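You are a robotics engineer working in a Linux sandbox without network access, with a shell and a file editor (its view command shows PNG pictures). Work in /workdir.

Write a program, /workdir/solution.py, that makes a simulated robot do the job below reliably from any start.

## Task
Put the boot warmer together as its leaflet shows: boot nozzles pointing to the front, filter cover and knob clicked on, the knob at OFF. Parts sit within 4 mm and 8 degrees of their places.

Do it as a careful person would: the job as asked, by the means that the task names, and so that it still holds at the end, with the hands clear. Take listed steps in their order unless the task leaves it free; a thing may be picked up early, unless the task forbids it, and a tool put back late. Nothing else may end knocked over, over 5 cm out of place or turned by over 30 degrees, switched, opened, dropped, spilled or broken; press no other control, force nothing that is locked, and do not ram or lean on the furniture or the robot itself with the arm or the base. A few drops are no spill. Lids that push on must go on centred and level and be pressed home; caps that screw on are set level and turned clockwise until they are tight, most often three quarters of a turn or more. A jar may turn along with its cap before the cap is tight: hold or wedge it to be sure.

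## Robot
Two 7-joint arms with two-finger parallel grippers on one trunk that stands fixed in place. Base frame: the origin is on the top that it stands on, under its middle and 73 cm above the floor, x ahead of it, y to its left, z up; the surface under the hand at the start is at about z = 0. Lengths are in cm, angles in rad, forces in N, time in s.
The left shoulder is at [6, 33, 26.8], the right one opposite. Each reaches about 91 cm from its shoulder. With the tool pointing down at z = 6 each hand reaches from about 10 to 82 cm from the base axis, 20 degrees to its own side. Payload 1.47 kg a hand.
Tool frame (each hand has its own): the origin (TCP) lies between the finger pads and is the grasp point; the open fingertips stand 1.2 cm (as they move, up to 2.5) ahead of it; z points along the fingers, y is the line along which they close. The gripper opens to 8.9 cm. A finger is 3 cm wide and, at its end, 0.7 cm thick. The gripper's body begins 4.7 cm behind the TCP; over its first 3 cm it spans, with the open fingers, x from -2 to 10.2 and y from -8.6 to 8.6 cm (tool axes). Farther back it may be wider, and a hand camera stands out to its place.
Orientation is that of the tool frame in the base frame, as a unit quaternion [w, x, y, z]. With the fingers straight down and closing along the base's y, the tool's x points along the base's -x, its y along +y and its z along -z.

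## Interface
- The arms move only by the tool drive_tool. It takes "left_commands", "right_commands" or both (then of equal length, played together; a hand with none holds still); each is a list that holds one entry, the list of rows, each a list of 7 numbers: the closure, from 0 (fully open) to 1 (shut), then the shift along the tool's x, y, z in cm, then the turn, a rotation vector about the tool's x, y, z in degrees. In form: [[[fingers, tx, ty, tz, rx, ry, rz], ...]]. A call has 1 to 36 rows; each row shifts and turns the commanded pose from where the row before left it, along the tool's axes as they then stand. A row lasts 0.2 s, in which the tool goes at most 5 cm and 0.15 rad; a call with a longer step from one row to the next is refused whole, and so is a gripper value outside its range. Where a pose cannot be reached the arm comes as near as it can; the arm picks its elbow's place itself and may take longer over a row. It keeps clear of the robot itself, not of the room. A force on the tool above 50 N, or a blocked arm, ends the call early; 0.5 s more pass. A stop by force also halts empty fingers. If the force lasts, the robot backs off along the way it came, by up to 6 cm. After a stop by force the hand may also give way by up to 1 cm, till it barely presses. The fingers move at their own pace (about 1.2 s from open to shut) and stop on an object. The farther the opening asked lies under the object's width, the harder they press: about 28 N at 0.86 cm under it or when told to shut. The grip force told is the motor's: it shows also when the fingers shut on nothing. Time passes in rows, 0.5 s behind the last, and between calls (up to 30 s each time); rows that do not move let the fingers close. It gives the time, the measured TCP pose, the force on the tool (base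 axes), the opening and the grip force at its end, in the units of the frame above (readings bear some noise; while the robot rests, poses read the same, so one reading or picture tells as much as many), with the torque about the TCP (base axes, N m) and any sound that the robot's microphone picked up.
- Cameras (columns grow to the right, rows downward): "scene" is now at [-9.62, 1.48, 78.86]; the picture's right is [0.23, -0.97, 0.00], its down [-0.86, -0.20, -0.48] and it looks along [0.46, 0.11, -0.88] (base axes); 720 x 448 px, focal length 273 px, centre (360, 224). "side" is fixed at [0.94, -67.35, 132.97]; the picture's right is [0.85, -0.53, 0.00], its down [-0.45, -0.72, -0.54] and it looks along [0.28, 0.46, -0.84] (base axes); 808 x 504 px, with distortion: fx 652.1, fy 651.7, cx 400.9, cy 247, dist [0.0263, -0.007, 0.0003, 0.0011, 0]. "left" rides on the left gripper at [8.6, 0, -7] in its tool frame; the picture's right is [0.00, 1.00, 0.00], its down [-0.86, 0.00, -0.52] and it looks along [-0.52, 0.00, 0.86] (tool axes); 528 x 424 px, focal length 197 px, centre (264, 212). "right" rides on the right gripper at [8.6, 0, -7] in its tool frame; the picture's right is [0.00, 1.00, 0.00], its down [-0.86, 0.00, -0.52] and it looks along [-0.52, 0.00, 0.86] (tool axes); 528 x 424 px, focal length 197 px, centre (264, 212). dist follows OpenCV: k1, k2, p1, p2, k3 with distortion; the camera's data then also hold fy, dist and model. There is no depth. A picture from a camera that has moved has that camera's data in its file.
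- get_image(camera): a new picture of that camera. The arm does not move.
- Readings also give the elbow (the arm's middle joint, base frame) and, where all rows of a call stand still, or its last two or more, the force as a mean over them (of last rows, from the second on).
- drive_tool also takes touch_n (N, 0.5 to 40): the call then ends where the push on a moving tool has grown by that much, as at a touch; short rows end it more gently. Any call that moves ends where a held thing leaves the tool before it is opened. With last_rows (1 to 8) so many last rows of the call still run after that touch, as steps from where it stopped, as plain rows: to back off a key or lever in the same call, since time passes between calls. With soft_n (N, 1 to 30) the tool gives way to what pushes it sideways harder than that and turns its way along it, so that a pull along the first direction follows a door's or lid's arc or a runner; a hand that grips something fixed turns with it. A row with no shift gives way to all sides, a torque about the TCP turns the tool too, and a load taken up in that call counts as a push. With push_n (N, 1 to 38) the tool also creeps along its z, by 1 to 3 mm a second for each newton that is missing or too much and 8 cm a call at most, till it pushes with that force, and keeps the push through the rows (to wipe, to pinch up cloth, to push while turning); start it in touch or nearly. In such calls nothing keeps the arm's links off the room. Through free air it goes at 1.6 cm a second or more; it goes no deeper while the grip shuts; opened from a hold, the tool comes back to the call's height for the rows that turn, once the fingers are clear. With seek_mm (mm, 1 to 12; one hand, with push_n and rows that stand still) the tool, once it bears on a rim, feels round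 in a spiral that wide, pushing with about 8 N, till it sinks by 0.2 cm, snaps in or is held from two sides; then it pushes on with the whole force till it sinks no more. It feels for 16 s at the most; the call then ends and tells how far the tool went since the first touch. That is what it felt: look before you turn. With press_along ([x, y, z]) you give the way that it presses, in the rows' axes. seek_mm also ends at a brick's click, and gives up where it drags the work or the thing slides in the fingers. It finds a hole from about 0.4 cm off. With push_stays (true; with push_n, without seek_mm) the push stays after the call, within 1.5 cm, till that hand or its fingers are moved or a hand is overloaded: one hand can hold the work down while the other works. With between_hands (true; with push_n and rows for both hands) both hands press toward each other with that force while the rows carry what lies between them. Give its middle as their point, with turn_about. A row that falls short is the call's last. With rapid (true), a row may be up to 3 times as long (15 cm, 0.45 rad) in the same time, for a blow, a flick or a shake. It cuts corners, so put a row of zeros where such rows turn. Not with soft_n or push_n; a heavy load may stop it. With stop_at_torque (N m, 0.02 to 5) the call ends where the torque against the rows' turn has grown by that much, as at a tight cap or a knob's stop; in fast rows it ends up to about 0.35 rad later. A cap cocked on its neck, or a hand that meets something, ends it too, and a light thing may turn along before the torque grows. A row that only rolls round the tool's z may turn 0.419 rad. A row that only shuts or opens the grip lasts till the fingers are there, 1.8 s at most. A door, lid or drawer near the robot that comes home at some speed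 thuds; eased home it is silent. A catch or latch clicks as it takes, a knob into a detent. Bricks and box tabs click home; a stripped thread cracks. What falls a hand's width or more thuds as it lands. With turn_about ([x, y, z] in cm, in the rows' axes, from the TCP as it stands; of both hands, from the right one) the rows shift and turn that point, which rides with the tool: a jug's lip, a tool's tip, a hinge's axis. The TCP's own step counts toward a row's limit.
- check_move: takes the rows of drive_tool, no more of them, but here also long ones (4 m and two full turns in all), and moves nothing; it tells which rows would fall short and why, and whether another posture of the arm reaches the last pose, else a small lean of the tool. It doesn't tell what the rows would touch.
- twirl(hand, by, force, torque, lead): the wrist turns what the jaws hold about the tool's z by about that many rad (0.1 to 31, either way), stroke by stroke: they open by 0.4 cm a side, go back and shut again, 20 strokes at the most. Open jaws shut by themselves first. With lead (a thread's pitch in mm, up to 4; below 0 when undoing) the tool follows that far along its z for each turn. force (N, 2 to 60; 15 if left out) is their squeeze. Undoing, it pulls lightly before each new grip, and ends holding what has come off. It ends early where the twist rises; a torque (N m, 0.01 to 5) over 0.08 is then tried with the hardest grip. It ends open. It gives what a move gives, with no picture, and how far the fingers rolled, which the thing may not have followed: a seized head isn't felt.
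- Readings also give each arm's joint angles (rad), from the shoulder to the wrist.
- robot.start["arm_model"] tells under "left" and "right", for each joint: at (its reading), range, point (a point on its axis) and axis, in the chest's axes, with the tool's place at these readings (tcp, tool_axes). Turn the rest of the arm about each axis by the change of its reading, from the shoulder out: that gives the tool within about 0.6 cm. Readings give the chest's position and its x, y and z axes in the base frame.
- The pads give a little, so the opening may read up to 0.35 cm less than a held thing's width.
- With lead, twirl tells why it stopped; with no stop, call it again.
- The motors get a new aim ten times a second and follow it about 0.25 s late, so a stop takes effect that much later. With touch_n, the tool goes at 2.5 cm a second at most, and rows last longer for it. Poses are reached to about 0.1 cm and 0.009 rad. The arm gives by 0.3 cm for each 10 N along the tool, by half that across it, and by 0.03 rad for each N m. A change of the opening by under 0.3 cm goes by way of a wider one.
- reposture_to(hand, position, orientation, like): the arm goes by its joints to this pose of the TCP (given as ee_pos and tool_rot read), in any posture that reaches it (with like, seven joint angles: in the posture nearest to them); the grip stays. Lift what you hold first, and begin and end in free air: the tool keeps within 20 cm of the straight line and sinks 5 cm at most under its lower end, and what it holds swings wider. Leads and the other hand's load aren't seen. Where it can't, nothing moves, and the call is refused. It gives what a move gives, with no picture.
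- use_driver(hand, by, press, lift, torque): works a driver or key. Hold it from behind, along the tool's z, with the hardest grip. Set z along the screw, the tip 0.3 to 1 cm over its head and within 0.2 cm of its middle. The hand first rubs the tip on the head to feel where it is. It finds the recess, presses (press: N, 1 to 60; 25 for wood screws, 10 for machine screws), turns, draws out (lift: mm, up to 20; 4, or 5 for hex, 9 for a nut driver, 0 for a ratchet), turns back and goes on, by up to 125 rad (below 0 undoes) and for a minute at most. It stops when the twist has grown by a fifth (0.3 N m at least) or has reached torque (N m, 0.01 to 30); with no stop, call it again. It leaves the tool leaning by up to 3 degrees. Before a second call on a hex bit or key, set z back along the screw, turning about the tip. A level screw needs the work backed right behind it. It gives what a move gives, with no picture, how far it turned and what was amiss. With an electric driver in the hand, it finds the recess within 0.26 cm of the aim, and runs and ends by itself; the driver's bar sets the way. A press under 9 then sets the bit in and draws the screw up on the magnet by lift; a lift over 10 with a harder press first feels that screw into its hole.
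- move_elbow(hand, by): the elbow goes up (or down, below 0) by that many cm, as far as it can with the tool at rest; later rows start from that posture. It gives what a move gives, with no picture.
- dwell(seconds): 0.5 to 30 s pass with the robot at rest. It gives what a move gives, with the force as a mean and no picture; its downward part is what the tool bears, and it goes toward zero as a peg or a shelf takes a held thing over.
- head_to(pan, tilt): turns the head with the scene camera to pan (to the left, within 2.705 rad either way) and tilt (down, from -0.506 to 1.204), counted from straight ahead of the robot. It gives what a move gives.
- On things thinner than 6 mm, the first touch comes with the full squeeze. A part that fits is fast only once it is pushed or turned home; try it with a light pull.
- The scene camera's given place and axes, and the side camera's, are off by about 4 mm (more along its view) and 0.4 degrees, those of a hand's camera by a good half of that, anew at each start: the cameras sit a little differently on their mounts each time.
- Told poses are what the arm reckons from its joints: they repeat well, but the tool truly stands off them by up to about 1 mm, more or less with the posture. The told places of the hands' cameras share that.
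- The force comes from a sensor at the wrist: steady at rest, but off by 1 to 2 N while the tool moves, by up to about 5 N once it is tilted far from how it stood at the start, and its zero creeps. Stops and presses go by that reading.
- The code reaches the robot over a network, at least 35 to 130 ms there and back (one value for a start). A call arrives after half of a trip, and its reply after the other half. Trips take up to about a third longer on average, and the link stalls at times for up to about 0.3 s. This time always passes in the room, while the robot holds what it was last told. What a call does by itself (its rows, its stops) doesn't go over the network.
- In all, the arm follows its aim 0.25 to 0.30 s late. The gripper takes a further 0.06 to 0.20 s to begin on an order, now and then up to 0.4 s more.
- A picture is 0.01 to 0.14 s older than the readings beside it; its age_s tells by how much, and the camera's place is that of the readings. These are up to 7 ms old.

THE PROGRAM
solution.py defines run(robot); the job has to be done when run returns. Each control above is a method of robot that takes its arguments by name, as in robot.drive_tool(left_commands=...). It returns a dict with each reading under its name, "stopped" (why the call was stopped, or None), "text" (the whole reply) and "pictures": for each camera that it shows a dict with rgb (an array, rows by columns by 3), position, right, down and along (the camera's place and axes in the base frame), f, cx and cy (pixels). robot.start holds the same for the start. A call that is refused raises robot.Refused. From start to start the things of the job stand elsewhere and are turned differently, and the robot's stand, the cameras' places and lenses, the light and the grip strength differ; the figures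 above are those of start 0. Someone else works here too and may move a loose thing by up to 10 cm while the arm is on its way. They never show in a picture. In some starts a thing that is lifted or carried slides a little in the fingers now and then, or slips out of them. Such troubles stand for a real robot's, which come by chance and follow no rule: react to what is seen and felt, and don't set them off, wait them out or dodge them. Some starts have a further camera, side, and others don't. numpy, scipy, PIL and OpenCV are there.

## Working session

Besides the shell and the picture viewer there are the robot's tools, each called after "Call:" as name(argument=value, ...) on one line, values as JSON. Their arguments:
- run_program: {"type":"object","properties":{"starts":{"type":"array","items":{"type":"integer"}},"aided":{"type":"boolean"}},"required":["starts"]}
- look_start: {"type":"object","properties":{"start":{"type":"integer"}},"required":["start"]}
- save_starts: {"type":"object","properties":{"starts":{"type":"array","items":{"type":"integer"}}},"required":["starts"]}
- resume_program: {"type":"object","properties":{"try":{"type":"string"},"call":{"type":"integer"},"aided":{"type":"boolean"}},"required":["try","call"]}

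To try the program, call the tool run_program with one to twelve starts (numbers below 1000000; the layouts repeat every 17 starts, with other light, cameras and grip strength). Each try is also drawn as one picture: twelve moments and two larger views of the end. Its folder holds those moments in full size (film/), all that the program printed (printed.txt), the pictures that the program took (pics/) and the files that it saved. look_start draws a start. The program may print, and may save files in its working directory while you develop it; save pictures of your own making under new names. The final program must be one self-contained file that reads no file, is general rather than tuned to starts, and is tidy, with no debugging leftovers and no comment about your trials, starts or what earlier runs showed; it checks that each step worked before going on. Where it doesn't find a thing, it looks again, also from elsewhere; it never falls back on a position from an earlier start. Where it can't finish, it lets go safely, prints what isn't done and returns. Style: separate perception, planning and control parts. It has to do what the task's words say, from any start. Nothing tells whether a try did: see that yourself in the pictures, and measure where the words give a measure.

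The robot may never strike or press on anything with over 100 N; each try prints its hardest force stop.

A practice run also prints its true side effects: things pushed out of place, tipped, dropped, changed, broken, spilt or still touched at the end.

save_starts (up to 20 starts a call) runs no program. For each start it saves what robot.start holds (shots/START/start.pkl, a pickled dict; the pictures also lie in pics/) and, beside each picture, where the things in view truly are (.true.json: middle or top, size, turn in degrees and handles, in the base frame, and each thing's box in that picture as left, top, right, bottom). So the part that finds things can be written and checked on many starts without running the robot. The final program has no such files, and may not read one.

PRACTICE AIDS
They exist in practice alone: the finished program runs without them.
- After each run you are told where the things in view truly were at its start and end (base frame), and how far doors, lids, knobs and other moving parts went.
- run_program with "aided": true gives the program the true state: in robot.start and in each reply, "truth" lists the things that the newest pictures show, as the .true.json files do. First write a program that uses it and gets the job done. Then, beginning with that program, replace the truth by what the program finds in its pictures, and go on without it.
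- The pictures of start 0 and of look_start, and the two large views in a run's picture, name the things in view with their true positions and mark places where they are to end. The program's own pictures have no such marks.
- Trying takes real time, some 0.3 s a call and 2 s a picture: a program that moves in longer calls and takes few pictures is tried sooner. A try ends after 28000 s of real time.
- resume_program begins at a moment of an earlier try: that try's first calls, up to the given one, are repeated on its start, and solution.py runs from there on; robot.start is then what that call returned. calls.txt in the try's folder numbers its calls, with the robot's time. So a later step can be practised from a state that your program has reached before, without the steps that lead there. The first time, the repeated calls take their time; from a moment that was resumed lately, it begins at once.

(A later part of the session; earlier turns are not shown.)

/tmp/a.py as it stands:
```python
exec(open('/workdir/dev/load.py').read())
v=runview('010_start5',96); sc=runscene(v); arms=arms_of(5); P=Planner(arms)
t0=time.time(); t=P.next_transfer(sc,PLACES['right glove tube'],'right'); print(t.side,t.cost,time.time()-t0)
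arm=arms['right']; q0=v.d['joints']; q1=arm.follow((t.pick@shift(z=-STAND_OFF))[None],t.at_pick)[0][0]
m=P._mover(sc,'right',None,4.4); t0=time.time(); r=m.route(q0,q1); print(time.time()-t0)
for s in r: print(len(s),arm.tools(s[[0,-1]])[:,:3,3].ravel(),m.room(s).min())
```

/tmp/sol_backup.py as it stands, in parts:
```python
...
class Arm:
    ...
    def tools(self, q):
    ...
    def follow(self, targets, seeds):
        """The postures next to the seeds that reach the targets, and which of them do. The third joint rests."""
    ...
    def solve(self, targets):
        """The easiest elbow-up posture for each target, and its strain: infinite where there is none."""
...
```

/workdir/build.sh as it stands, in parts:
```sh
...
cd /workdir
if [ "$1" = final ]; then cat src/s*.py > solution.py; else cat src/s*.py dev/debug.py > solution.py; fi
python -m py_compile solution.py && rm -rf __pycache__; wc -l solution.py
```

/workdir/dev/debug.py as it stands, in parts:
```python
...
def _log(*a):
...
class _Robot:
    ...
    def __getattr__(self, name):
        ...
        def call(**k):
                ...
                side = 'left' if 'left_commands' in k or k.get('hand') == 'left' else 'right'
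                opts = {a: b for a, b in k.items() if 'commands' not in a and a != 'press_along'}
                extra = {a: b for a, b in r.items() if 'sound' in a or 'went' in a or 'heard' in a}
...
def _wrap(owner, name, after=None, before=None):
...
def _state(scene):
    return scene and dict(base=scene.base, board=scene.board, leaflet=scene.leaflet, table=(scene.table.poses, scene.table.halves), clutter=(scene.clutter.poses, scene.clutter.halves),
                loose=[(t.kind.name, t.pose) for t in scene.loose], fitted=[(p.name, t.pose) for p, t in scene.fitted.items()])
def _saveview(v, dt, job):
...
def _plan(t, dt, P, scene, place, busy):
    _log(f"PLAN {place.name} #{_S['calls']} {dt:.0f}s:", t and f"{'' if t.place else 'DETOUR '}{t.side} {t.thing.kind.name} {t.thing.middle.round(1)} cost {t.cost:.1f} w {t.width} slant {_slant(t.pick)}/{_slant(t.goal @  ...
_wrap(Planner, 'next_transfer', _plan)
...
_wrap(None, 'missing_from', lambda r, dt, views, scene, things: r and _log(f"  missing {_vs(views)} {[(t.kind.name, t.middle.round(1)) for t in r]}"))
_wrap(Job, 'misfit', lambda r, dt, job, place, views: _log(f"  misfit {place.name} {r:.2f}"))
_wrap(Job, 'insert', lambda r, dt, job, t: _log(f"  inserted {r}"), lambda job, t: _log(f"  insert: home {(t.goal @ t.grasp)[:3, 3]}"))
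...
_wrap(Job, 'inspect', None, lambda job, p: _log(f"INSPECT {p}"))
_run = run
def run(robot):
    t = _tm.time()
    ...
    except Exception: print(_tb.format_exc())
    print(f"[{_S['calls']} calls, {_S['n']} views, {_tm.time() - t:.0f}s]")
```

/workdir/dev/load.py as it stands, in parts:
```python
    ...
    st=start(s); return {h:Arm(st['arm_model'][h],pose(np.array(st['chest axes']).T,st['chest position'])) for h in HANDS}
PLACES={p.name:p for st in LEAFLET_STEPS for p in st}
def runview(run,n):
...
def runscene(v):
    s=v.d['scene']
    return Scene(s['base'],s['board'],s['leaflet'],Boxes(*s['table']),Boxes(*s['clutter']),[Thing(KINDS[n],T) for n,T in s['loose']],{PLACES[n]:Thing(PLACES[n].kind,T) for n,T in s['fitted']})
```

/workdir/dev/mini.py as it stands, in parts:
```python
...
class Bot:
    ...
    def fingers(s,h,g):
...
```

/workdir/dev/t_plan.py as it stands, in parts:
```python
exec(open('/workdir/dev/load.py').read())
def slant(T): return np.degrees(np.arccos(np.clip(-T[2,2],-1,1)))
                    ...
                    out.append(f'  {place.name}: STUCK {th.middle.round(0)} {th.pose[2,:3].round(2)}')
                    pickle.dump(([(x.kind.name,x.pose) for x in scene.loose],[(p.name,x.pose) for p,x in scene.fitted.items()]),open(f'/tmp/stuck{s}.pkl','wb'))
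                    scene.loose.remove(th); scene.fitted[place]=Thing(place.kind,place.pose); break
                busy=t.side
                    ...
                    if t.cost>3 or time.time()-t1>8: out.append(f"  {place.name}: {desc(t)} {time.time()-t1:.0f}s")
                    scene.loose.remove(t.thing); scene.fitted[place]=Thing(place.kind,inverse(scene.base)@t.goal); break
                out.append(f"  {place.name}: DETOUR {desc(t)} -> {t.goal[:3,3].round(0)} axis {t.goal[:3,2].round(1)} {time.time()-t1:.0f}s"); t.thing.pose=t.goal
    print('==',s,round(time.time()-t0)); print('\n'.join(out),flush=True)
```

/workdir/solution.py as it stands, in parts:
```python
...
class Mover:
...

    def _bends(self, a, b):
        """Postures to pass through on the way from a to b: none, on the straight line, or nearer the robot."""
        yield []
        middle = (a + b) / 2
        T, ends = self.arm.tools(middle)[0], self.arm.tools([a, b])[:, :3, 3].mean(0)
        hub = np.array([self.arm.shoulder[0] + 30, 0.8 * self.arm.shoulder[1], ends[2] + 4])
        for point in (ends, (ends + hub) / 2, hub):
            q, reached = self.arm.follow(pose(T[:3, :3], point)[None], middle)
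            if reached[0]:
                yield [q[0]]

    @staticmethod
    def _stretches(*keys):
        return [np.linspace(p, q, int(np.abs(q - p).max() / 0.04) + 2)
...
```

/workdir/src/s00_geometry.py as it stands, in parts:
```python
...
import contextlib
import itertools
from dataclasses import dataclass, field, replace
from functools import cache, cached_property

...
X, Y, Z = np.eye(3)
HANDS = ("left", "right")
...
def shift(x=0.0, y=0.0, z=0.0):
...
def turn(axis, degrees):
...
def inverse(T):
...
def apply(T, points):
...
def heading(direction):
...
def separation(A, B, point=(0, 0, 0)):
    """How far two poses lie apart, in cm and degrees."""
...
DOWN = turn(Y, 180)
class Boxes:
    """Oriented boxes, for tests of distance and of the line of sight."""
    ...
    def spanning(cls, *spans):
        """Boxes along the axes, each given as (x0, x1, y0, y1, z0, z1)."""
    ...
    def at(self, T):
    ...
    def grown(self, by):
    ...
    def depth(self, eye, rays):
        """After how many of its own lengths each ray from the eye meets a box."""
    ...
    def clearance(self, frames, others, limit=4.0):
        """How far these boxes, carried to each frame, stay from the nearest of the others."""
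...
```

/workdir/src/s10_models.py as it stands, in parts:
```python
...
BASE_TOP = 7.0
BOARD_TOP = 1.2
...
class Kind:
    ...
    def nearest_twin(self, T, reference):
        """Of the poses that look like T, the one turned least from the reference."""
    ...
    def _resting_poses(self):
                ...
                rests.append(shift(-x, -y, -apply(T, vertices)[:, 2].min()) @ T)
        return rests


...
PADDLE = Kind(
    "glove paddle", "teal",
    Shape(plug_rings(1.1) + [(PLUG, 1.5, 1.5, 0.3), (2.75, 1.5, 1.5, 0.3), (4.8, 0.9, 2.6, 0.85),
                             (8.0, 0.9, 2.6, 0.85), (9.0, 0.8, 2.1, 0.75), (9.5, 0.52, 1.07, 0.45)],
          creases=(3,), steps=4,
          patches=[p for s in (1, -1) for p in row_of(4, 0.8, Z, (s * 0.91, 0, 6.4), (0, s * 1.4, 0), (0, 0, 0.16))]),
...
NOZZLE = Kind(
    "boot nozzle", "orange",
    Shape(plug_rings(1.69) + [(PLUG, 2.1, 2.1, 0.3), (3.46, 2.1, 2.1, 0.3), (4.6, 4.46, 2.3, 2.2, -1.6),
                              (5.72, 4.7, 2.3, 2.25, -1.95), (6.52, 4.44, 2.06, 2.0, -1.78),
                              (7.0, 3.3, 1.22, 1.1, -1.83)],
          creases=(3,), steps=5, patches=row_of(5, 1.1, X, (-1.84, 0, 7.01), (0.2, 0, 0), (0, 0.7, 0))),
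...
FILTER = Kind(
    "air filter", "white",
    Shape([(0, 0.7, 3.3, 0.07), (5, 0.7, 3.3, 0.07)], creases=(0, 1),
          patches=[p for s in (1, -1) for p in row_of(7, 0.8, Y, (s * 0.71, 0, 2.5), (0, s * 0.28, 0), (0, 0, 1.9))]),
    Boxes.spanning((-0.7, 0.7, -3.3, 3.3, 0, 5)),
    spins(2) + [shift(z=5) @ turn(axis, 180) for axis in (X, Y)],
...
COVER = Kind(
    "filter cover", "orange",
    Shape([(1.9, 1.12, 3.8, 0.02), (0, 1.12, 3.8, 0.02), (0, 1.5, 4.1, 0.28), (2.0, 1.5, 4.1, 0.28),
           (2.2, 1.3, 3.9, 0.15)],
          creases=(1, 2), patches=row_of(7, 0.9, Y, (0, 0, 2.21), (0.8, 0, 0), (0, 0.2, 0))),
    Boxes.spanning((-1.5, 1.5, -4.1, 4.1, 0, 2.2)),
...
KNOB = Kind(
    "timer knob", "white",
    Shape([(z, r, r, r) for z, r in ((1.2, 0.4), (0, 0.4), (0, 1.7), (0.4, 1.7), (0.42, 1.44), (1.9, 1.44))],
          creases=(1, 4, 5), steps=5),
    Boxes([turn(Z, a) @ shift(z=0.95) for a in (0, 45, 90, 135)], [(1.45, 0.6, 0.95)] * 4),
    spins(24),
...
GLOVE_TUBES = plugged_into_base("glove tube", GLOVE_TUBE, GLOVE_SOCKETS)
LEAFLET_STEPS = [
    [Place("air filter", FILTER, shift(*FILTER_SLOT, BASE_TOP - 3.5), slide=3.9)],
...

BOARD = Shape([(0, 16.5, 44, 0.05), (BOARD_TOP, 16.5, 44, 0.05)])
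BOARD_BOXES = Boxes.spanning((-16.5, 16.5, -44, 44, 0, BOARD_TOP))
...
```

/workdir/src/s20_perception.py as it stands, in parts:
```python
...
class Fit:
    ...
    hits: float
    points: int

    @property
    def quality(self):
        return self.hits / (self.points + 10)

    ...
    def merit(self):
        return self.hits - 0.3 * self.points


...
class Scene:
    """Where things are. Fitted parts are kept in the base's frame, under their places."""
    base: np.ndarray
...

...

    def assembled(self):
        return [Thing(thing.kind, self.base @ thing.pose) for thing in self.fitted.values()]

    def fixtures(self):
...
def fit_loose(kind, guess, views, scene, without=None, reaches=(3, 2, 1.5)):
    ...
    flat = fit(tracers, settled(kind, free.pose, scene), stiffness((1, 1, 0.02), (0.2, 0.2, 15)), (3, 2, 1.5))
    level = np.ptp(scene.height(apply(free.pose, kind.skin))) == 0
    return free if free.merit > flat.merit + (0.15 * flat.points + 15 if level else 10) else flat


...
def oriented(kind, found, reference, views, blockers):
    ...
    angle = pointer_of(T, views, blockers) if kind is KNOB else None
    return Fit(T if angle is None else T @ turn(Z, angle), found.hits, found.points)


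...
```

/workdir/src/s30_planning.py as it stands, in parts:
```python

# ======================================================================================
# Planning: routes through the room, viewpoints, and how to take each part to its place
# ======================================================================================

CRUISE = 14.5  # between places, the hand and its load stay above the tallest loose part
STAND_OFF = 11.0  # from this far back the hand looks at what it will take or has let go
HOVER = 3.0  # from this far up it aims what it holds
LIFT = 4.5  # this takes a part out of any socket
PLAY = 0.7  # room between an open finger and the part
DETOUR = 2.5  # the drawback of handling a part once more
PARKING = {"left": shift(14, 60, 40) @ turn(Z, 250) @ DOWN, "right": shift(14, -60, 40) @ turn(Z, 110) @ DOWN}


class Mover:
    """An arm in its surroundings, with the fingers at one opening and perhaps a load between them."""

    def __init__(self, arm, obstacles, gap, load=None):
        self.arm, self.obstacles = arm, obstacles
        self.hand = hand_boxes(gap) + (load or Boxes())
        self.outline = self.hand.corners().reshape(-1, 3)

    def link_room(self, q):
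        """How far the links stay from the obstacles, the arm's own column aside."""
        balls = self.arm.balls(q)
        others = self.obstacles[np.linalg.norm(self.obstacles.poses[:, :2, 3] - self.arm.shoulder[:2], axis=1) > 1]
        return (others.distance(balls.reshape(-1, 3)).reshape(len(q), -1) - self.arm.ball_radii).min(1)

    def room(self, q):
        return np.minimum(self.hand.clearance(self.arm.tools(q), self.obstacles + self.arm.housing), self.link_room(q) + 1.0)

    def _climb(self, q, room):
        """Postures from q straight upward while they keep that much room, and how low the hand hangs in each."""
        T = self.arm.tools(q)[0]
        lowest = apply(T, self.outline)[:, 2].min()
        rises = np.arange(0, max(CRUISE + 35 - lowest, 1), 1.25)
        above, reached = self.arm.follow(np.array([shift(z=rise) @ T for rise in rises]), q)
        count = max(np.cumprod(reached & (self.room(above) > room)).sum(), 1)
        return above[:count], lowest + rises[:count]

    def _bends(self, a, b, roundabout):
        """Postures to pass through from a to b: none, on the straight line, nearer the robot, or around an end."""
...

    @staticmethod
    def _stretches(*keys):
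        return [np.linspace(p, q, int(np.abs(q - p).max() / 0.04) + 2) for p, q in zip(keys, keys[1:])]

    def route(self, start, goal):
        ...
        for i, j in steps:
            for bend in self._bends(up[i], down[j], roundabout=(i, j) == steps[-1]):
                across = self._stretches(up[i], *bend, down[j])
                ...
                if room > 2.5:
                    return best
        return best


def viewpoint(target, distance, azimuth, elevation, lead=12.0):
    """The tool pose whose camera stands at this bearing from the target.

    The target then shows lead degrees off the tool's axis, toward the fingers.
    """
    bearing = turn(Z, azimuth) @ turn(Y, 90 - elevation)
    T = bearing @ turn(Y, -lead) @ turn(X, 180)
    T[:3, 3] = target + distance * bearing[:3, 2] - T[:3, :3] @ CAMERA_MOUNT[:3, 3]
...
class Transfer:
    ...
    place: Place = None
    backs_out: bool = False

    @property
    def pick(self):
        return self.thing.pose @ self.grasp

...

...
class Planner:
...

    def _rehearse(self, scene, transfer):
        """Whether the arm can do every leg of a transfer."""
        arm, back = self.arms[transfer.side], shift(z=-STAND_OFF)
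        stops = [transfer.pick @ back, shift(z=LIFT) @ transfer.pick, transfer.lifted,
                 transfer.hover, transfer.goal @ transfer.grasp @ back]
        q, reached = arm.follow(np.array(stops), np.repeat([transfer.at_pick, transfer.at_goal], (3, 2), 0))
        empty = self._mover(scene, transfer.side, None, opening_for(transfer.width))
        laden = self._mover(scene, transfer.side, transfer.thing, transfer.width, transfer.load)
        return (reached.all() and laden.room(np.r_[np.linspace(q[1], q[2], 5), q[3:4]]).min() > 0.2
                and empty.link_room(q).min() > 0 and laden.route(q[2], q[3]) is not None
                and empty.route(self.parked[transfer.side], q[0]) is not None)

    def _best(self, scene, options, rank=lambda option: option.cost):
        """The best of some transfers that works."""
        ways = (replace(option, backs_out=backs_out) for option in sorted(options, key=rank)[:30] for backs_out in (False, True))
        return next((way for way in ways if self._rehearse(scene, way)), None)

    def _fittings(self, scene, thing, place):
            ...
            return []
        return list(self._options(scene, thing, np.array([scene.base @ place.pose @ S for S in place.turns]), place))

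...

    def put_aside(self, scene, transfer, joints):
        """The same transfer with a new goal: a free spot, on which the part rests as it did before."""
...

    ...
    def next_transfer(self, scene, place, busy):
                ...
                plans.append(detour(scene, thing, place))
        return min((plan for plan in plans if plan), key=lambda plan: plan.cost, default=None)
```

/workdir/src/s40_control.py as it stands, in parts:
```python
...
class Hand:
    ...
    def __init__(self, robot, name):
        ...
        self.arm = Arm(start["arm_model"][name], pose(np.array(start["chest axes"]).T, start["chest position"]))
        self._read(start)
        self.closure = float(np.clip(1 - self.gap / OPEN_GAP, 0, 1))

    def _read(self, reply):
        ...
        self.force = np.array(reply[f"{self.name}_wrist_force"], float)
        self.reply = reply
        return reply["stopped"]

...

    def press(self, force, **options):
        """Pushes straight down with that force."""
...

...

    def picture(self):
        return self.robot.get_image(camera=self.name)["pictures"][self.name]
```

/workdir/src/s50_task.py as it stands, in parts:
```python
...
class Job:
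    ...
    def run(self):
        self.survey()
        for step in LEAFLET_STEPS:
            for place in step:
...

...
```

```bash
cd /workdir; python - <<'EOF'
def sub(path, old, new):
    s=open(path).read(); assert s.count(old)==1,(path,old[:50],s.count(old)); open(path,'w').write(s.replace(old,new))
P='src/s30_planning.py'
s=open(P).read()
a=s.index("    def _bends"); b=s.index("    @staticmethod\n    def _stretches")
s=s[:a]+'''    def _bends(self, a, b):
        """Postures to pass through on the way from a to b: none, on the straight line, or nearer the robot."""
        yield []
        middle = (a + b) / 2
        A, B, halfway = self.arm.tools([a, b, middle])
        midpoint = np.r_[(A + B)[:2, 3] / 2, max(A[2, 3], B[2, 3])]
        hub = np.array([self.arm.shoulder[0] + 30, 0.8 * self.arm.shoulder[1], midpoint[2] + 4])
        for point in (midpoint, (midpoint + hub) / 2, hub):
            q, reached = self.arm.follow(pose(halfway[:3, :3], point)[None], middle)
            if reached[0]:
                yield [q[0]]

'''+s[b:]
s=s.replace(", roundabout=(i, j) == steps[-1])",")")
s=s.replace('''                    return best
        return best
''','''                    return best
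        return best

    def route_by_way_of(self, start, haven, goal):
        """A route that calls at a safe posture if there is no direct one."""
        direct = self.route(start, goal)
        if direct is not None:
            return direct
        out, back = self.route(start, haven), self.route(haven, goal)
        return None if out is None or back is None else out + back
''')
s=s.replace('''                and empty.route(self.parked[transfer.side], q[0]) is not None)''','''                and all(empty.route(self.parked[transfer.side], q[k]) is not None for k in (0, 4)))''')
open(P,'w').write(s)
EOF
sed -i 's/r=m.route(q0,q1)/r=m.route_by_way_of(q0,P.parked["right"],q1)/' /tmp/a.py; python /tmp/a.py
```

```text
right 2.3855966345939614 2.4978482723236084
0.7537996768951416
7 [35.46  7.64 24.89 35.46  7.64 32.39] 4.0
28 [ 35.46   7.64  32.39  24.73 -26.18  40.  ] 2.6806650840265793
41 [ 24.73 -26.18  40.    14.   -60.    40.  ] 4.0
49 [ 14.   -60.    40.    22.06 -21.3   19.24] 1.4568887015885934
```

```bash
cd /workdir; python - <<'EOF'
def sub(path, old, new):
    s=open(path).read(); assert s.count(old)==1,(path,old[:50],s.count(old)); open(path,'w').write(s.replace(old,new))
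def between(path, a, b, new):
    s=open(path).read(); i=s.index(a); j=s.index(b,i) if b else len(s); open(path,'w').write(s[:i]+new+s[j:])
G,M,P,L,C,T=('src/'+n for n in 's00_geometry.py s10_models.py s20_perception.py s30_planning.py s40_control.py s50_task.py'.split())
sub(G,"import itertools\n","import itertools\nfrom collections import Counter\n")
between(M,"LEAFLET_STEPS = [","BOARD = Shape",'''PLACES = [  # in the leaflet's order
    Place("air filter", FILTER, shift(*FILTER_SLOT, BASE_TOP - 3.45), slide=3.85),
    Place("filter cover", COVER, shift(*FILTER_SLOT, BASE_TOP), slide=1.55, clicks=True),
    Place("knob", KNOB, shift(*KNOB_PIN, BASE_TOP), slide=1.1, clicks=True),
    Place("drip trough", TROUGH, shift(*TROUGH_RECESS, BASE_TOP - 1.0), slide=1.0),
    *LOWER_TUBES,
    *UPPER_TUBES,
    *plugged_into_tubes("boot nozzle", NOZZLE, UPPER_TUBES),
    *GLOVE_TUBES,
    *plugged_into_tubes("glove paddle", PADDLE, GLOVE_TUBES),
]

''')
# perception
sub(P,'''    points: int

''','''    points: int
    doubt: float = 0.0

''')
sub(P,"return self.hits - 0.3 * self.points","return self.hits - 0.3 * self.points - self.doubt")
sub(P,'''    level = np.ptp(scene.height(apply(free.pose, kind.skin))) == 0
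    return free if free.merit > flat.merit + (0.15 * flat.points + 15 if level else 10) else flat
''','''    skin = apply(free.pose, kind.skin)
    ground = scene.height(skin)
    sunk = (skin[:, 2] - np.minimum(ground, BOARD_TOP)).min() < -0.4
    free.doubt = free.points if sunk else 10 if np.ptp(ground) else 0.15 * flat.points + 15
    return max(flat, free, key=lambda found: found.merit)
''')
sub(P,"return Fit(T if angle is None else T @ turn(Z, angle), found.hits, found.points)","return replace(found, pose=T if angle is None else T @ turn(Z, angle))")
sub(P,'''    def assembled(self):
        return [Thing(thing.kind, self.base @ thing.pose) for thing in self.fitted.values()]
''','''    def assembled(self, but=None):
        return [Thing(place.kind, self.base @ T) for place, T in self.fitted.items() if place is not but]

    def assembly(self, but):
        """The base and what is on it, leaving out one place."""
        return BASE_BOXES.at(self.base) + boxes_of(self.assembled(but))

    def unfit(self, place):
        """Takes the part in a place, and those on top of it, for loose ones again."""
        if place in self.fitted:
            self.loose.append(Thing(place.kind, self.base @ self.fitted.pop(place)))
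        for other in PLACES:
            if other.below is place:
                self.unfit(other)

    def unaccounted(self):
        """The kinds of the parts whose whereabouts aren't known."""
        known = [thing.kind for thing in self.loose + self.assembled()]
        return [kind for kind, count in STOCK for _ in range(count - known.count(kind))]
''')
sub(P,'''Fitted parts are kept in the base's frame, under their places."""''','''The poses of fitted parts are kept in the base's frame, under their places."""''')
# planning
sub(L,'''    backs_out: bool = False

''','''    backs_out: bool = False
    drags: bool = False

''')
sub(L,'''    def put_aside(self''','''    def _slides(self, scene, thing):
        """Level, free shifts that bring a thing into more open surroundings, the best first."""
        solids = scene.solids(thing) + scene.wall
        shifts = np.array([distance * turn(Z, angle)[:3, 0] for distance in (4, 8, 12, 16) for angle in range(0, 360, 20)])
        over = thing.middle + np.r_[[0 * X], shifts][:, None] + np.outer((0, 6, 12), Z)
        openness = np.minimum((solids + self.shoulders).distance(over.reshape(-1, 3)), 12).reshape(-1, 3).mean(1)
        gains = openness[1:] - openness[0] - 0.1 * np.linalg.norm(shifts, axis=1)
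        least = thing.kind.boxes.clearance(thing.pose[None], solids, 0.9)[0] - 0.1
        skin = apply(thing.pose, thing.kind.skin[::5])
        for k in np.argsort(-gains)[:(gains > 0.5).sum()]:
            path = np.outer(np.linspace(0.1, 1, 10), shifts[k])
            swept = (skin + path[:, None]).reshape(-1, 3)
            if (thing.kind.boxes.clearance(np.array([shift(*p) @ thing.pose for p in path]), solids, 1).min() > least
                    and scene.height(swept).max() <= scene.height(skin).max()
                    and not np.ptp(scene.height(skin + shifts[k]))
                    and scene.table.distance(swept * [1, 1, 0] - 2.5 * Z).max() < -2):
                yield shifts[k]

    def _drag(self, scene, thing):
        """A transfer that slides a thing into the open, with the shut fingertips pressing on its top."""
        eye = apply(thing.pose, thing.kind.mass_centre) + 20 * Z
        top = eye - Z * min(thing.boxes.depth(eye, -Z[None])[0], 20)
        leans = [turn(Z, azimuth) @ turn(Y, slant) @ DOWN @ turn(Z, roll) for azimuth in range(0, 360, 30)
                 for slant in (0, 15, 30, 45) for roll in range(0, 360, 90)]
        tools = np.array([shift(*top) @ T @ shift(*np.sign(T[2, :2].round(2)) * (1.5, 0.7), -fingertip(0)) for T in leans])
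        costs = 2 * (1 + tools[:, 2, 2]) + self.cramp(scene, thing, tools, 0)
        tools, costs = tools[np.isfinite(costs)], costs[np.isfinite(costs)]
        for offset in itertools.islice(self._slides(scene, thing), 8 * bool(len(tools))):
            moved = shift(*offset)
            totals = costs + sum(self.cramp(scene, thing, shift(*offset * k / 4) @ tools, 0) for k in range(1, 5))
            options = []
            for side in self.arms:
                (at_pick, first), (at_goal, last) = (self._postures(scene, side, thing, T) for T in (tools, moved @ tools))
                sums = totals + first + last + np.where(np.abs(at_goal - at_pick).max(1) < 1, 0, np.inf)
                options += [Transfer(sums[k], side, thing, inverse(thing.pose) @ tools[k], 0, moved @ thing.pose,
                                     at_pick[k], at_goal[k], drags=True) for k in np.nonzero(np.isfinite(sums))[0]]
            best = self._best(scene, options)
            if best:
                return best
        return None

    def put_aside(self''')
between(L,"    def _rehearse","    def _best",'''    def _rehearse(self, scene, transfer):
        """Whether the arm can do every leg of a transfer."""
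        arm, back = self.arms[transfer.side], shift(z=-STAND_OFF)
        stops = [transfer.pick @ back, shift(z=LIFT) @ transfer.pick, transfer.lifted,
                 transfer.hover, transfer.goal @ transfer.grasp @ back]
        q, reached = arm.follow(np.array(stops), np.repeat([transfer.at_pick, transfer.at_goal], (3, 2), 0))
        empty = self._mover(scene, transfer.side, None, opening_for(transfer.width))
        laden = self._mover(scene, transfer.side, transfer.thing, transfer.width, transfer.load)
        if not reached.all() or empty.link_room(q).min() < 0:
            return False
        if not transfer.drags and (laden.room(np.r_[np.linspace(q[1], q[2], 5), q[3:4]]).min() < 0.2
                                   or laden.route(q[2], q[3]) is None):
            return False
        return all(empty.route(self.parked[transfer.side], q[k]) is not None for k in (0, 4))

''')
sub(L,'''        return min((plan for plan in plans if plan), key=lambda plan: plan.cost, default=None)''',
'''        if not any(plans):
            plans = [self._drag(scene, thing) for thing in things]
        return min(filter(None, plans), key=lambda plan: plan.cost, default=None)''')
# control
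sub(C,'''        self._read(start)
''','''        self.catches = 0  # snaps heard less pops heard
        self._read(start)
''')
sub(C,'''        self.reply = reply
''','''        heard = str(reply.get("heard", ""))
        self.catches += heard.count("snap") - heard.count("pop")
''')
between(C,"    def press(self","    def picture",'''    def lower(self, target, force):
        """Goes slowly toward a target till it meets that force. The stop leaves the hand all but unloaded."""
        return self.slide(target, stride=0.25, touch_n=force)

    def seek(self):
        """Feels around on a rim for the way in."""
        self._drive(self._still(6), push_n=10, press_along=self._downward(), seek_mm=4)

    def drag(self, target):
        return self.slide(target, stride=0.6, push_n=5, press_along=self._downward())

    def _downward(self):
        return (-self.pose[2, :3]).tolist()

    def _weigh(self):
        self._drive(self._still(3))
        return self.force[2]

    def resists_pull(self):
        """Whether what the hand holds stays put under a light pull."""
        at_rest = self._weigh()
        for _ in range(5):
            self.slide(shift(z=0.07) @ self.pose)
            if at_rest - self._weigh() > 3:
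                return True
        return False

''')
open(T,'w').write('''

# ======================================================================================
# The job
# ======================================================================================

# Until the room has been seen, the hands keep above this.
UNSEEN = COLUMNS + MAST + Boxes.spanning((5, 100, -120, 120, -5, 13), (58, 100, -120, 120, 0, 28))
TRIES = 12  # looks, transfers and setbacks allowed for one place


class Job:
    """Looks, plans and acts, one part after the other. One hand is busy at a time while the other is parked."""

    def __init__(self, robot):
        self.hands = {side: Hand(robot, side) for side in HANDS}
        self.cameras = {side: Camera() for side in HANDS}
        self.planner = Planner({side: hand.arm for side, hand in self.hands.items()})
        self.busy, self.scene = "right", None
        self.held = None  # the transfer whose part is in the hand
        self.way_back = None  # where the hand came from, while its fingers are at a part

    @property
    def hand(self):
        return self.hands[self.busy]

    @property
    def idle(self):
        return HANDS[self.busy == "left"]

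    @property
    def open_places(self):
        return [place for place in PLACES if not self.scene or place not in self.scene.fitted]

    # ---- Moving ----

    def _idle_boxes(self):
        hand = self.hands[self.idle]
        return hand.arm.boxes(hand.joints) + hand_boxes(hand.gap).at(hand.pose)

    def go(self, target, near=None):
        """Takes the busy hand to a pose, in a posture near the given one or else in the easiest."""
        arm, scene = self.hand.arm, self.scene
        q, reached = arm.solve(target[None]) if near is None else arm.follow(target[None], near)
        room = scene.ground + scene.wall + scene.solids() if scene else UNSEEN
        mover = Mover(arm, room + self._idle_boxes(), self.hand.gap, self.held and self.held.load)
        usable = np.isfinite(reached[0]) if near is None else reached[0]
        stretches = mover.route_by_way_of(self.hand.joints, self.planner.parked[self.busy], q[0]) if usable else None
        if stretches is None:
            raise NoWay(f"the {self.busy} hand finds no way")
        self.hand.travel(stretches, target)

    def park(self):
        if separation(self.hand.pose, PARKING[self.busy])[0] > 2:
            self.go(PARKING[self.busy])

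    def switch_to(self, side):
        if side != self.busy:
            self.park()
            self.busy = side

    # ---- Looking ----

    def view(self):
        hand = self.hand
        own = hand.arm.boxes(hand.joints)[5:] + hand_boxes(hand.gap)[:12].grown(0.1).at(hand.pose)
        return View(hand.picture(), self.cameras[self.busy], hand.pose, own + self._idle_boxes())

    def views_from(self, side, poses):
        """Pictures from those of the poses that the hand gets to."""
        self.switch_to(side)
        views = []
        for T in poses:
            with contextlib.suppress(NoWay):
                self.go(T)
                views.append(self.view())
        return views

    def views_around(self, point, count=3):
        sides = [self.busy] if self.held else [self.busy, self.idle]
        tour = self.planner.viewpoints(self.scene, point, sides, self.held and self.held.load, count)
        return self.views_from(*tour) or [self.view()]

    def near_views(self, side, offset=0.0):
        sign = 1 if side == "left" else -1
        targets = [np.array([25, sign * (y + offset), 0]) for y in (54, 32, 10)]
        return self.views_from(side, [viewpoint(target, 44, 0, 76, 18) for target in targets])

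    def far_views(self, side, base, offset=0.0):
        sign = 1 if side == "left" else -1
        targets = [np.array([52, base[1, 3] + sign * (y + offset), 0]) for y in (10, 30, 50)]
        return self.views_from(side, [viewpoint(target, 43, 0, 77, 19) for target in targets])

    def base_views(self, side, base):
        sign = 1 if side == "left" else -1
        top = apply(base, BASE_TOP * Z)
        return self.views_from(side, [viewpoint(top, 27, sign * azimuth, 70) for azimuth in (-130, -50, 20, 90)])

    def survey(self):
        """Finds the base, sets the cameras by it, and maps the table."""
        for offset in (0, 8, -8):
            views = []
            for side in HANDS:
                views += self.near_views(side, offset)
                learn_table_colour(self.cameras[side], views)
            base = find_base(views)
            if base.quality > SURE:
                break
        else:
            raise Stuck("the base isn't found")
        close, far = [], []
        for side in HANDS[::-1]:
            close += self.base_views(side, base.pose)
            far += self.far_views(side, base.pose)
        views += close + far
        base = calibrate(close, base.pose).pose
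        board = find_board(views, base).pose
        self.scene = Scene(base, board, find_leaflet(far, board)[0], find_table(views, board))
        self.scene.clutter = find_clutter(views, self.scene)
        self.search(views, *self.whole_table())
        self.scene.clutter = Boxes()
        self.scene.clutter = find_clutter(views, self.scene)

    def whole_table(self):
        x, y, _ = self.scene.base[:3, 3]
        return (x - 32, y - 70, 0.3), (x + 40, y + 66, 13)

    def search(self, views, low, high):
        for thorough in (False, False, True):
            wanted = self.scene.unaccounted()
            if wanted and views:
                find_parts(views, self.scene, wanted, low, (*high[:2], high[2] + 7 * thorough), thorough)

    def search_table(self, offset):
        views = [view for side in (self.busy, self.idle)
                 for view in self.near_views(side, offset) + self.far_views(side, self.scene.base, offset)]
        self.recheck(views, missing_from(views, self.scene, self.scene.loose))
        self.search(views, *self.whole_table())

    def recheck(self, views, things):
        """Measures loose things anew, and forgets those that are gone."""
        for thing in things:
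            found = polish(thing.kind, thing.pose, views, self.scene, thing)
            thing.pose, thing.inspected = found.pose, True
            if found.quality < SURE:
                self.scene.loose.remove(thing)

    def inspect(self, point):
        """Looks at a spot from several sides and brings the scene up to date there."""
        views = self.views_around(point)
        self.track_base(views)
        near = [thing for thing in self.scene.loose if np.linalg.norm((thing.middle - point)[:2]) < 16]
        self.recheck(views, [thing for thing in near if in_sight(thing, views, self.scene.solids(thing))])
        self.search(views, (*point[:2] - 22, 0.3), (*point[:2] + 22, 13))

    def track_base(self, views, load=Boxes()):
        """Follows the base if the views show enough of it. Tells whether it is where it was."""
        found = follow_base(views, self.scene, load)
        if found.points > 150 and found.quality > SURE:
            self.scene.base = found.pose
        return found.points <= 150 or found.quality > SURE

    def refind_base(self):
        views = self.views_around(apply(self.scene.base, (BASE_TOP + 4) * Z))
        found = find_base(views)
        if found.quality < SURE:
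            raise Setback("the base isn't where it was")
        self.scene.base = found.pose
        self.track_base(views)

    def confirm(self, thing, views):
        """Brings a thing's pose up to date, unless it has been moved."""
        found = polish(thing.kind, thing.pose, views, self.scene, thing)
        distance, angle = separation(found.pose, thing.pose, thing.kind.shape.middle)
        if found.quality < SURE or distance > 0.8 or angle > (25 if thing.kind is KNOB else 10):
            raise Setback(f"the {thing.kind.name} isn't as it was", thing.middle)
        thing.pose = found.pose

    def misfit(self, place, views):
        """How far a fitted part is from its place, as a share of what is allowed, or None if it is hidden."""
        scene = self.scene
        found = fit_standing(place.kind, scene.base @ scene.fitted[place], views, scene.assembly(place).grown(-0.05))
        if found.points < 25:
            return None
        if found.quality < 0.8 * SURE:
            return np.inf
        seen = inverse(scene.base) @ found.pose
        errors = [separation(place.pose @ S, seen, place.kind.shape.middle) for S in place.turns]
        return min(max(distance / 0.4, angle / 8) for distance, angle in errors)

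    def verify(self, place, misfit):
        """Takes a closer look at a part that may not be in its place."""
        if misfit is None or misfit > 0.55:
            middle = apply(self.scene.base @ place.pose, place.kind.shape.middle)
            views = self.views_around(middle)
            self.track_base(views)
            if (self.misfit(place, views) or 0) > (0.65 if place.kind is KNOB else 0.9):
                self.scene.unfit(place)
                raise Setback(f"the {place.name} isn't in its place", middle)

    def look_over(self):
        """Checks all parts that show on the finished warmer."""
        views = self.views_around(apply(self.scene.base, 14 * Z), 4)
        self.track_base(views)
        for place in PLACES:
            self.verify(place, self.misfit(place, views) or 0)

    # ---- Handling ----

    def reach_for(self, transfer):
        """Brings the fingertips just short of a part, checking on the way that things lie as they did."""
        self.switch_to(transfer.side)
        hand, thing, scene = self.hand, transfer.thing, self.scene
        hand.open_to(0 if transfer.drags else opening_for(transfer.width))
        self.go(transfer.pick @ shift(z=-STAND_OFF), transfer.at_pick)
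        first = self.view()
        self.confirm(thing, [first])
        neighbours = [t for t in scene.loose if t is not thing and np.linalg.norm(t.middle - thing.middle) < 20]
        moved = missing_from([first], scene, neighbours)
        if moved:
            raise Setback(f"the {moved[0].kind.name} isn't as it was", moved[0].middle)
        self.way_back = hand.pose
        if hand.slide(transfer.pick @ shift(z=-transfer.clear_of_part)):
            raise Setback(f"something is in the way of the {thing.kind.name}", thing.middle)
        last = self.view()
        if fit_loose(thing.kind, thing.pose, [last], scene, thing).quality < 0.8 * SURE:
            raise Setback(f"the {thing.kind.name} isn't as it was", thing.middle)
        self.confirm(thing, [first, last])

    def pick(self, transfer):
        self.reach_for(transfer)
        hand, thing = self.hand, transfer.thing
        hand.slide(transfer.pick @ shift(z=-transfer.clear_of_part), transfer.pick, stride=0.4, touch_n=6)
        if separation(hand.pose, transfer.pick)[0] > 0.4:
            raise Setback(f"the fingers met something by the {thing.kind.name}", thing.middle)
        hand.grip()
        if not hand.holds(transfer.width):
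            raise Setback(f"the grip on the {thing.kind.name} failed", thing.middle)
        self.scene.loose.remove(thing)
        self.held, self.way_back = transfer, None
        if hand.slide(shift(z=LIFT) @ transfer.pick, stride=1.5) or transfer.backs_out and hand.slide(transfer.lifted):
            raise Setback(f"the {thing.kind.name} didn't come up", thing.middle)

    def drag(self, transfer):
        self.reach_for(transfer)
        hand, thing = self.hand, transfer.thing
        offset = transfer.goal[:3, 3] - thing.pose[:3, 3]
        hand.slide(shift(z=1.0) @ transfer.pick, stride=1.0)
        if not hand.lower(shift(z=-1.2) @ transfer.pick, 2):
            raise Setback(f"the fingers missed the {thing.kind.name}", thing.middle)
        hand.drag(shift(*offset[:2]) @ hand.pose)
        hand.slide(hand.pose @ shift(z=-STAND_OFF), stride=2.0)
        thing.pose, self.way_back = transfer.goal, None
        self.inspect(thing.middle)

    def goal_seen(self, transfer, view, load):
        """Where the part has to go, by what the view shows of the base or the tube that takes it."""
        scene, place = self.scene, transfer.place
        if not self.track_base([view], load):
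            self.refind_base()
        goal = scene.base @ place.pose
        if place.below:
            tube = place.below.kind
            found = fit_standing(tube, scene.base @ scene.fitted[place.below], [view], scene.assembly(place.below) + load)
            if found.quality > 0.8 * SURE:
                mouth = apply(found.pose, tube.shape.vertices[:, 2].max() * Z)
                goal = shift(*mouth[:2], goal[2, 3]) @ turn(Z, heading(tube.nearest_twin(found.pose, goal)[:3, 0]))
        return max((goal @ S for S in place.turns), key=lambda T: np.sum(T[:3, :3] * transfer.goal[:3, :3]))

    def aim(self, transfer):
        """Brings the part over its goal, and corrects for how it really lies in the fingers."""
        kind = transfer.thing.kind
        for _ in range(4):
            self.go(transfer.hover, transfer.at_goal)
            view = self.view()
            if not self.hand.holds(transfer.width):
                raise Setback(f"the {kind.name} slipped out")
            found = fit_held(kind, view.tool @ inverse(transfer.grasp), view)
            if found.quality > 0.8 * SURE:
                transfer.grasp = inverse(found.pose) @ view.tool
            if transfer.place:
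                transfer.goal = self.goal_seen(transfer, view, transfer.load.at(view.tool))
            distance, angle = separation(view.tool, transfer.hover)
            if distance < 0.4 and angle < 3:
                return

    def insert(self, transfer):
        """Lowers the part into its place and pushes it home. Tells whether it got there; if not, it is lifted again."""
        hand, place, home = self.hand, transfer.place, transfer.goal @ transfer.grasp
        catches = hand.catches

        def height():
            if not hand.holds(transfer.width):
                raise Setback(f"the {place.name} slipped out")
            return hand.pose[2, 3] - home[2, 3]

        hand.slide(shift(z=place.slide + 0.7) @ home, stride=0.5, touch_n=5)
        hand.lower(shift(z=-0.6) @ home, 5)
        if height() < place.slide - 0.5:
            hand.lower(shift(z=-0.9) @ home, 10)
        if height() > 0.4:
            hand.seek()
            if height() < place.slide - 0.5:
                hand.lower(shift(z=-0.9) @ home, 10)
        if place.clicks and hand.catches == catches and height() < 0.6:
            hand.lower(shift(z=-1.2) @ home, 18)
            if hand.catches == catches and hand.resists_pull():
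                hand.catches += 1
                hand.lower(shift(z=-0.9) @ home, 10)
        if hand.catches > catches if place.clicks else height() < 0.4:
            return True
        hand.slide(shift(z=HOVER + place.slide - height()) @ hand.pose, stride=1.5)
        return False

    def release(self):
        """Opens the fingers and draws them back."""
        hand = self.hand
        hand.open_to(opening_for(self.held.width))
        self.held = None
        hand.slide(hand.pose @ shift(z=-STAND_OFF), stride=2.0)

    def set_down(self, transfer):
        self.aim(transfer)
        rest = transfer.goal @ transfer.grasp
        self.hand.slide(shift(z=0.8) @ rest, stride=0.5, touch_n=4)
        self.hand.lower(shift(z=-0.8) @ rest, 3)
        self.release()
        thing = Thing(transfer.thing.kind, transfer.goal)
        self.scene.loose.append(thing)
        self.confirm(thing, [self.view()])

    def fit(self, transfer):
        place, scene = transfer.place, self.scene
        for _ in range(2):
            self.aim(transfer)
            if self.insert(transfer):
                break
        else:
            raise Setback(f"the {place.name} doesn't go in", transfer.goal[:3, 3])
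        self.release()
        scene.fitted[place] = inverse(scene.base) @ transfer.goal
        views = [self.view()]
        self.track_base(views)
        self.verify(place, self.misfit(place, views))

    def check_catches(self):
        """A catch that has been heard to pop has to be clicked in again."""
        clicked = [place for place in self.scene.fitted if place.clicks]
        if sum(hand.catches for hand in self.hands.values()) < len(clicked):
            for place in clicked:
                self.scene.unfit(place)
            raise Setback("a catch has come undone", apply(self.scene.base, BASE_TOP * Z))

    def empty_hand(self):
        """Sets down what the hand holds, and gets the fingers clear."""
        hand, held = self.hand, self.held
        if held and hand.holds(held.width):
            self.held = self.planner.put_aside(self.scene, held, hand.joints) or held
            if self.held is held:
                raise Stuck(f"there is no room to set the {held.thing.kind.name} down")
            self.set_down(self.held)
        elif held or self.way_back is not None:
            if held or hand.closure == 1.0 and hand.gap > 0.3:
                hand.open_to(opening_for(hand.gap))
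            clear = shift(z=LIFT) @ hand.pose if held else self.way_back
            self.held = self.way_back = None
            hand.slide(clear, stride=2.0)

    # ---- The steps ----

    def recover(self, setback):
        """Empties the hand and looks at where the trouble was."""
        where = self.hand.pose[:3, 3] * [1, 1, 0] if setback.where is None else setback.where
        self.empty_hand()
        if self.scene:
            self.inspect(where)
            if self.scene.unaccounted():
                self.search_table(0)

    def advance(self, place, attempt):
        """Does the next thing toward filling a place."""
        things = [thing for thing in self.scene.loose if thing.kind is place.kind]
        if not things:
            self.search_table(6 * (attempt % 3 - 1))
            return
        transfer = self.planner.next_transfer(self.scene, place, self.busy)
        if transfer:
            things = [transfer.thing] if transfer.thing.pose[2, 2] < 0.998 else []
        doubtful = next((thing for thing in things if not thing.inspected), None)
        if doubtful:
            doubtful.inspected = True
            self.inspect(doubtful.middle)
        elif not transfer:
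            raise Stuck(f"there is no way to take the {place.kind.name}")
        elif transfer.drags:
            self.drag(transfer)
        else:
            self.pick(transfer)
            if transfer.place:
                self.fit(transfer)
            else:
                self.set_down(transfer)
        self.check_catches()

    def assemble(self):
        tries, setback = Counter(), None
        while True:
            due = self.open_places[0].name if self.open_places else "last look"
            tries[due] += 1
            if tries[due] > TRIES:
                raise Stuck(f"the {due} fails again and again")
            try:
                if setback:
                    self.recover(setback)
                    setback = None
                if not self.scene:
                    self.survey()
                if not self.open_places:
                    return self.look_over()
                self.advance(self.open_places[0], tries[due])
            except Setback as trouble:
                print(f"Setback: {trouble}.")
                setback = trouble

    def withdraw(self):
        """Lets go of anything that is still held, on whatever lies under it at worst, and parks the hand."""
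        with contextlib.suppress(Setback, Stuck):
            self.empty_hand()
        if self.held:
            self.hand.slide(shift(z=-self.hand.pose[2, 3]) @ self.hand.pose, stride=0.5, touch_n=4)
            self.release()
        with contextlib.suppress(Setback):
            self.park()


def run(robot):
    job = Job(robot)
    try:
        job.assemble()
        print("The boot warmer is put together.")
    except Stuck as trouble:
        undone = ", ".join(place.name for place in job.open_places) or "the last look"
        print(f"Stopped because {trouble}. Not done: {undone}.")
    job.withdraw()
''')
D='dev/debug.py'
sub(D,"fitted=[(p.name, t.pose) for p, t in scene.fitted.items()]","fitted=[(p.name, t) for p, t in scene.fitted.items()]")
sub(D,'''_log(f"  misfit {place.name} {r:.2f}")''','''_log(f"  misfit {place.name} {r and round(r, 2)}")''')
between(D,"                opts = {a","            return r\n",'''                opts = ' '.join(f'{a}={b}' for a, b in k.items() if a in ('touch_n', 'push_n', 'seek_mm'))
                extra = ' '.join(str(b) for a, b in r.items() if 'went' in a or 'heard' in a)
                stop = r['stopped'] or ''
                stop = 'TOUCH' if 'changed by as much' in stop else 'SANK' if 'it sank' in stop else stop[:150]
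                if name == 'reposture_to': _log(f"    repos {side[0]} err {_S['perr']:.1f} from {_S['pq']} to {np.array(r[side + '_joint angles'])}")
                if opts or stop or extra:
                    _log(f"    #{_S['calls']} t{r['time']:.0f} {side[0]} {opts} {np.array(r[side + '_ee_pos'])} F {np.array(r[side + '_wrist_force'])} gap {r[side + '_finger_gap']} {extra} {stop}")
                known = ('time', 'left', 'right', 'chest', 'head', 'stopped', 'truth', 'heard', 'the left tool went', 'the right tool went')
                odd = [l for l in r['text'].split('\\n') if l.strip() and not l.startswith(known)]
                if odd: _log('      text:', odd[:4])
''')
sub(D,"_run = run\n","_wrap(Hand, '_posture_error', lambda r, dt, h, q: _S.update(perr=r, pq=h.joints))\n_wrap(Job, 'look_over', None, lambda job: _log('LOOK OVER'))\n_run = run\n")
sub(D,"{'' if t.place else 'DETOUR '}","{'' if t.place else 'DRAG ' if t.drags else 'DETOUR '}")
sub(D,'''print(f"[{_S['calls']} calls, {_S['n']} views, {_tm.time() - t:.0f}s]")''','''print(f"[{_S['n']} views, {_tm.time() - t:.0f}s, cpu {_tm.process_time():.0f}s]")''')
sub('dev/load.py',"PLACES={p.name:p for st in LEAFLET_STEPS for p in st}","NAMED={p.name:p for p in PLACES}")
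sub('dev/load.py',"{PLACES[n]:Thing(PLACES[n].kind,T) for n,T in s['fitted']}","{NAMED[n]:T for n,T in s['fitted']}")
s=open('dev/t_plan.py').read()
s=s.replace("for step in LEAFLET_STEPS:","for step in [PLACES]:").replace("(p.name,x.pose) for p,x","(p.name,x) for p,x").replace("Thing(place.kind,place.pose)","place.pose").replace("Thing(place.kind,inverse(scene.base)@t.goal)","inverse(scene.base)@t.goal").replace("DETOUR {desc","{'DRAG' if t.drags else 'DETOUR'} {desc")
open('dev/t_plan.py','w').write(s)
EOF
./build.sh; export OMP_NUM_THREADS=1; (python dev/t_plan.py 3 0 > /tmp/o1 2>&1 & python dev/t_plan.py 15 8 > /tmp/o2 2>&1; wait); cat /tmp/o1 /tmp/o2
```

```text
2385 solution.py
== 3 63
  right upper boot tube: DETOUR l boot tube [63. 48.  2.] cost 6.7 w 4.2 slant 0/0 pt [0.  0.  3.8] -> [64. 56.  2.] axis [-0.7  0.7  0. ] 13s
  right upper boot tube: l boot tube [60. 60.  2.] cost 3.1 w 4.2 slant 45/45 pt [0.  0.  8.4] 1s
  right glove tube: DRAG r glove tube [15. 25.  1.] cost 0.5 w 0 slant 30/30 pt [2.4 0.1 5.1] -> [18. 13.  2.] axis [-1.   0.1 -0. ] 2s
  right glove tube: l glove tube [13. 14.  1.] cost 4.9 w 3.0 slant 45/45 pt [0.9 0.  7.5] 1s
  right glove paddle: DETOUR r glove paddle [ 61. -23.   1.] cost 10.4 w 5.2 slant 9/9 pt [0.  0.  6.4] -> [ 54. -53.   2.] axis [-0.  -1.  -0.1] 15s
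  right glove paddle: r glove paddle [ 54. -58.   1.] cost 6.1 w 5.2 slant 36/60 pt [0.7 0.  4.7] 10s
== 0 65
  air filter: l air filter [27. 37.  4.] cost 5.2 w 6.6 slant 15/15 pt [-1.   0.   4.9] 19s
  filter cover: DETOUR r glove paddle [33. 21.  6.] cost 4.1 w 1.8 slant 0/0 pt [0.  0.  6.6] -> [ 52. -50.   0.] axis [0. 0. 1.] 8s
  right upper boot tube: l boot tube [35. 55.  2.] cost 3.0 w 4.2 slant 45/45 pt [0.  0.  8.4] 1s
  right glove paddle: DETOUR r glove paddle [ 65. -37.   1.] cost 11.9 w 5.2 slant 24/24 pt [0.4 0.  6.2] -> [ 55. -65.   2.] axis [-0.7 -0.7 -0.1] 10s
  right glove paddle: r glove paddle [ 52. -68.   1.] cost 6.7 w 5.2 slant 36/60 pt [0.7 0.  4.7] 9s
== 15 72
  right glove tube: DETOUR r glove tube [ 16. -27.   1.] cost 11.4 w 3.0 slant 45/45 pt [0.3 0.  3.3] -> [ 48. -63.   2.] axis [0.7 0.7 0. ] 11s
  right glove tube: r glove tube [ 52. -60.   2.] cost 3.6 w 3.0 slant 30/60 pt [0.  0.  7.2] 1s
  right glove paddle: DRAG l glove paddle [64. 16.  1.] cost 0.3 w 0 slant 15/15 pt [1.8 1.3 4.4] -> [57. 27.  2.] axis [ 1.   0.2 -0.1] 1s
  right glove paddle: DETOUR l glove paddle [61. 28.  1.] cost 10.6 w 5.2 slant 9/9 pt [0.  0.  6.4] -> [60. 35.  2.] axis [ 0.   1.  -0.1] 18s
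  right glove paddle: DETOUR l glove paddle [60. 40.  1.] cost 8.6 w 5.2 slant 36/60 pt [0.7 0.  4.7] -> [60. 38.  0.] axis [0. 0. 1.] 15s
== 8 38
  right glove paddle: DETOUR r glove paddle [ 59. -35.   1.] cost 11.6 w 5.2 slant 9/9 pt [0.  0.  6.4] -> [ 61. -60.   2.] axis [-0.7 -0.7 -0.1] 9s
  right glove paddle: r glove paddle [ 58. -63.   1.] cost 7.2 w 5.2 slant 51/45 pt [0.9 0.  6.6] 9s
```

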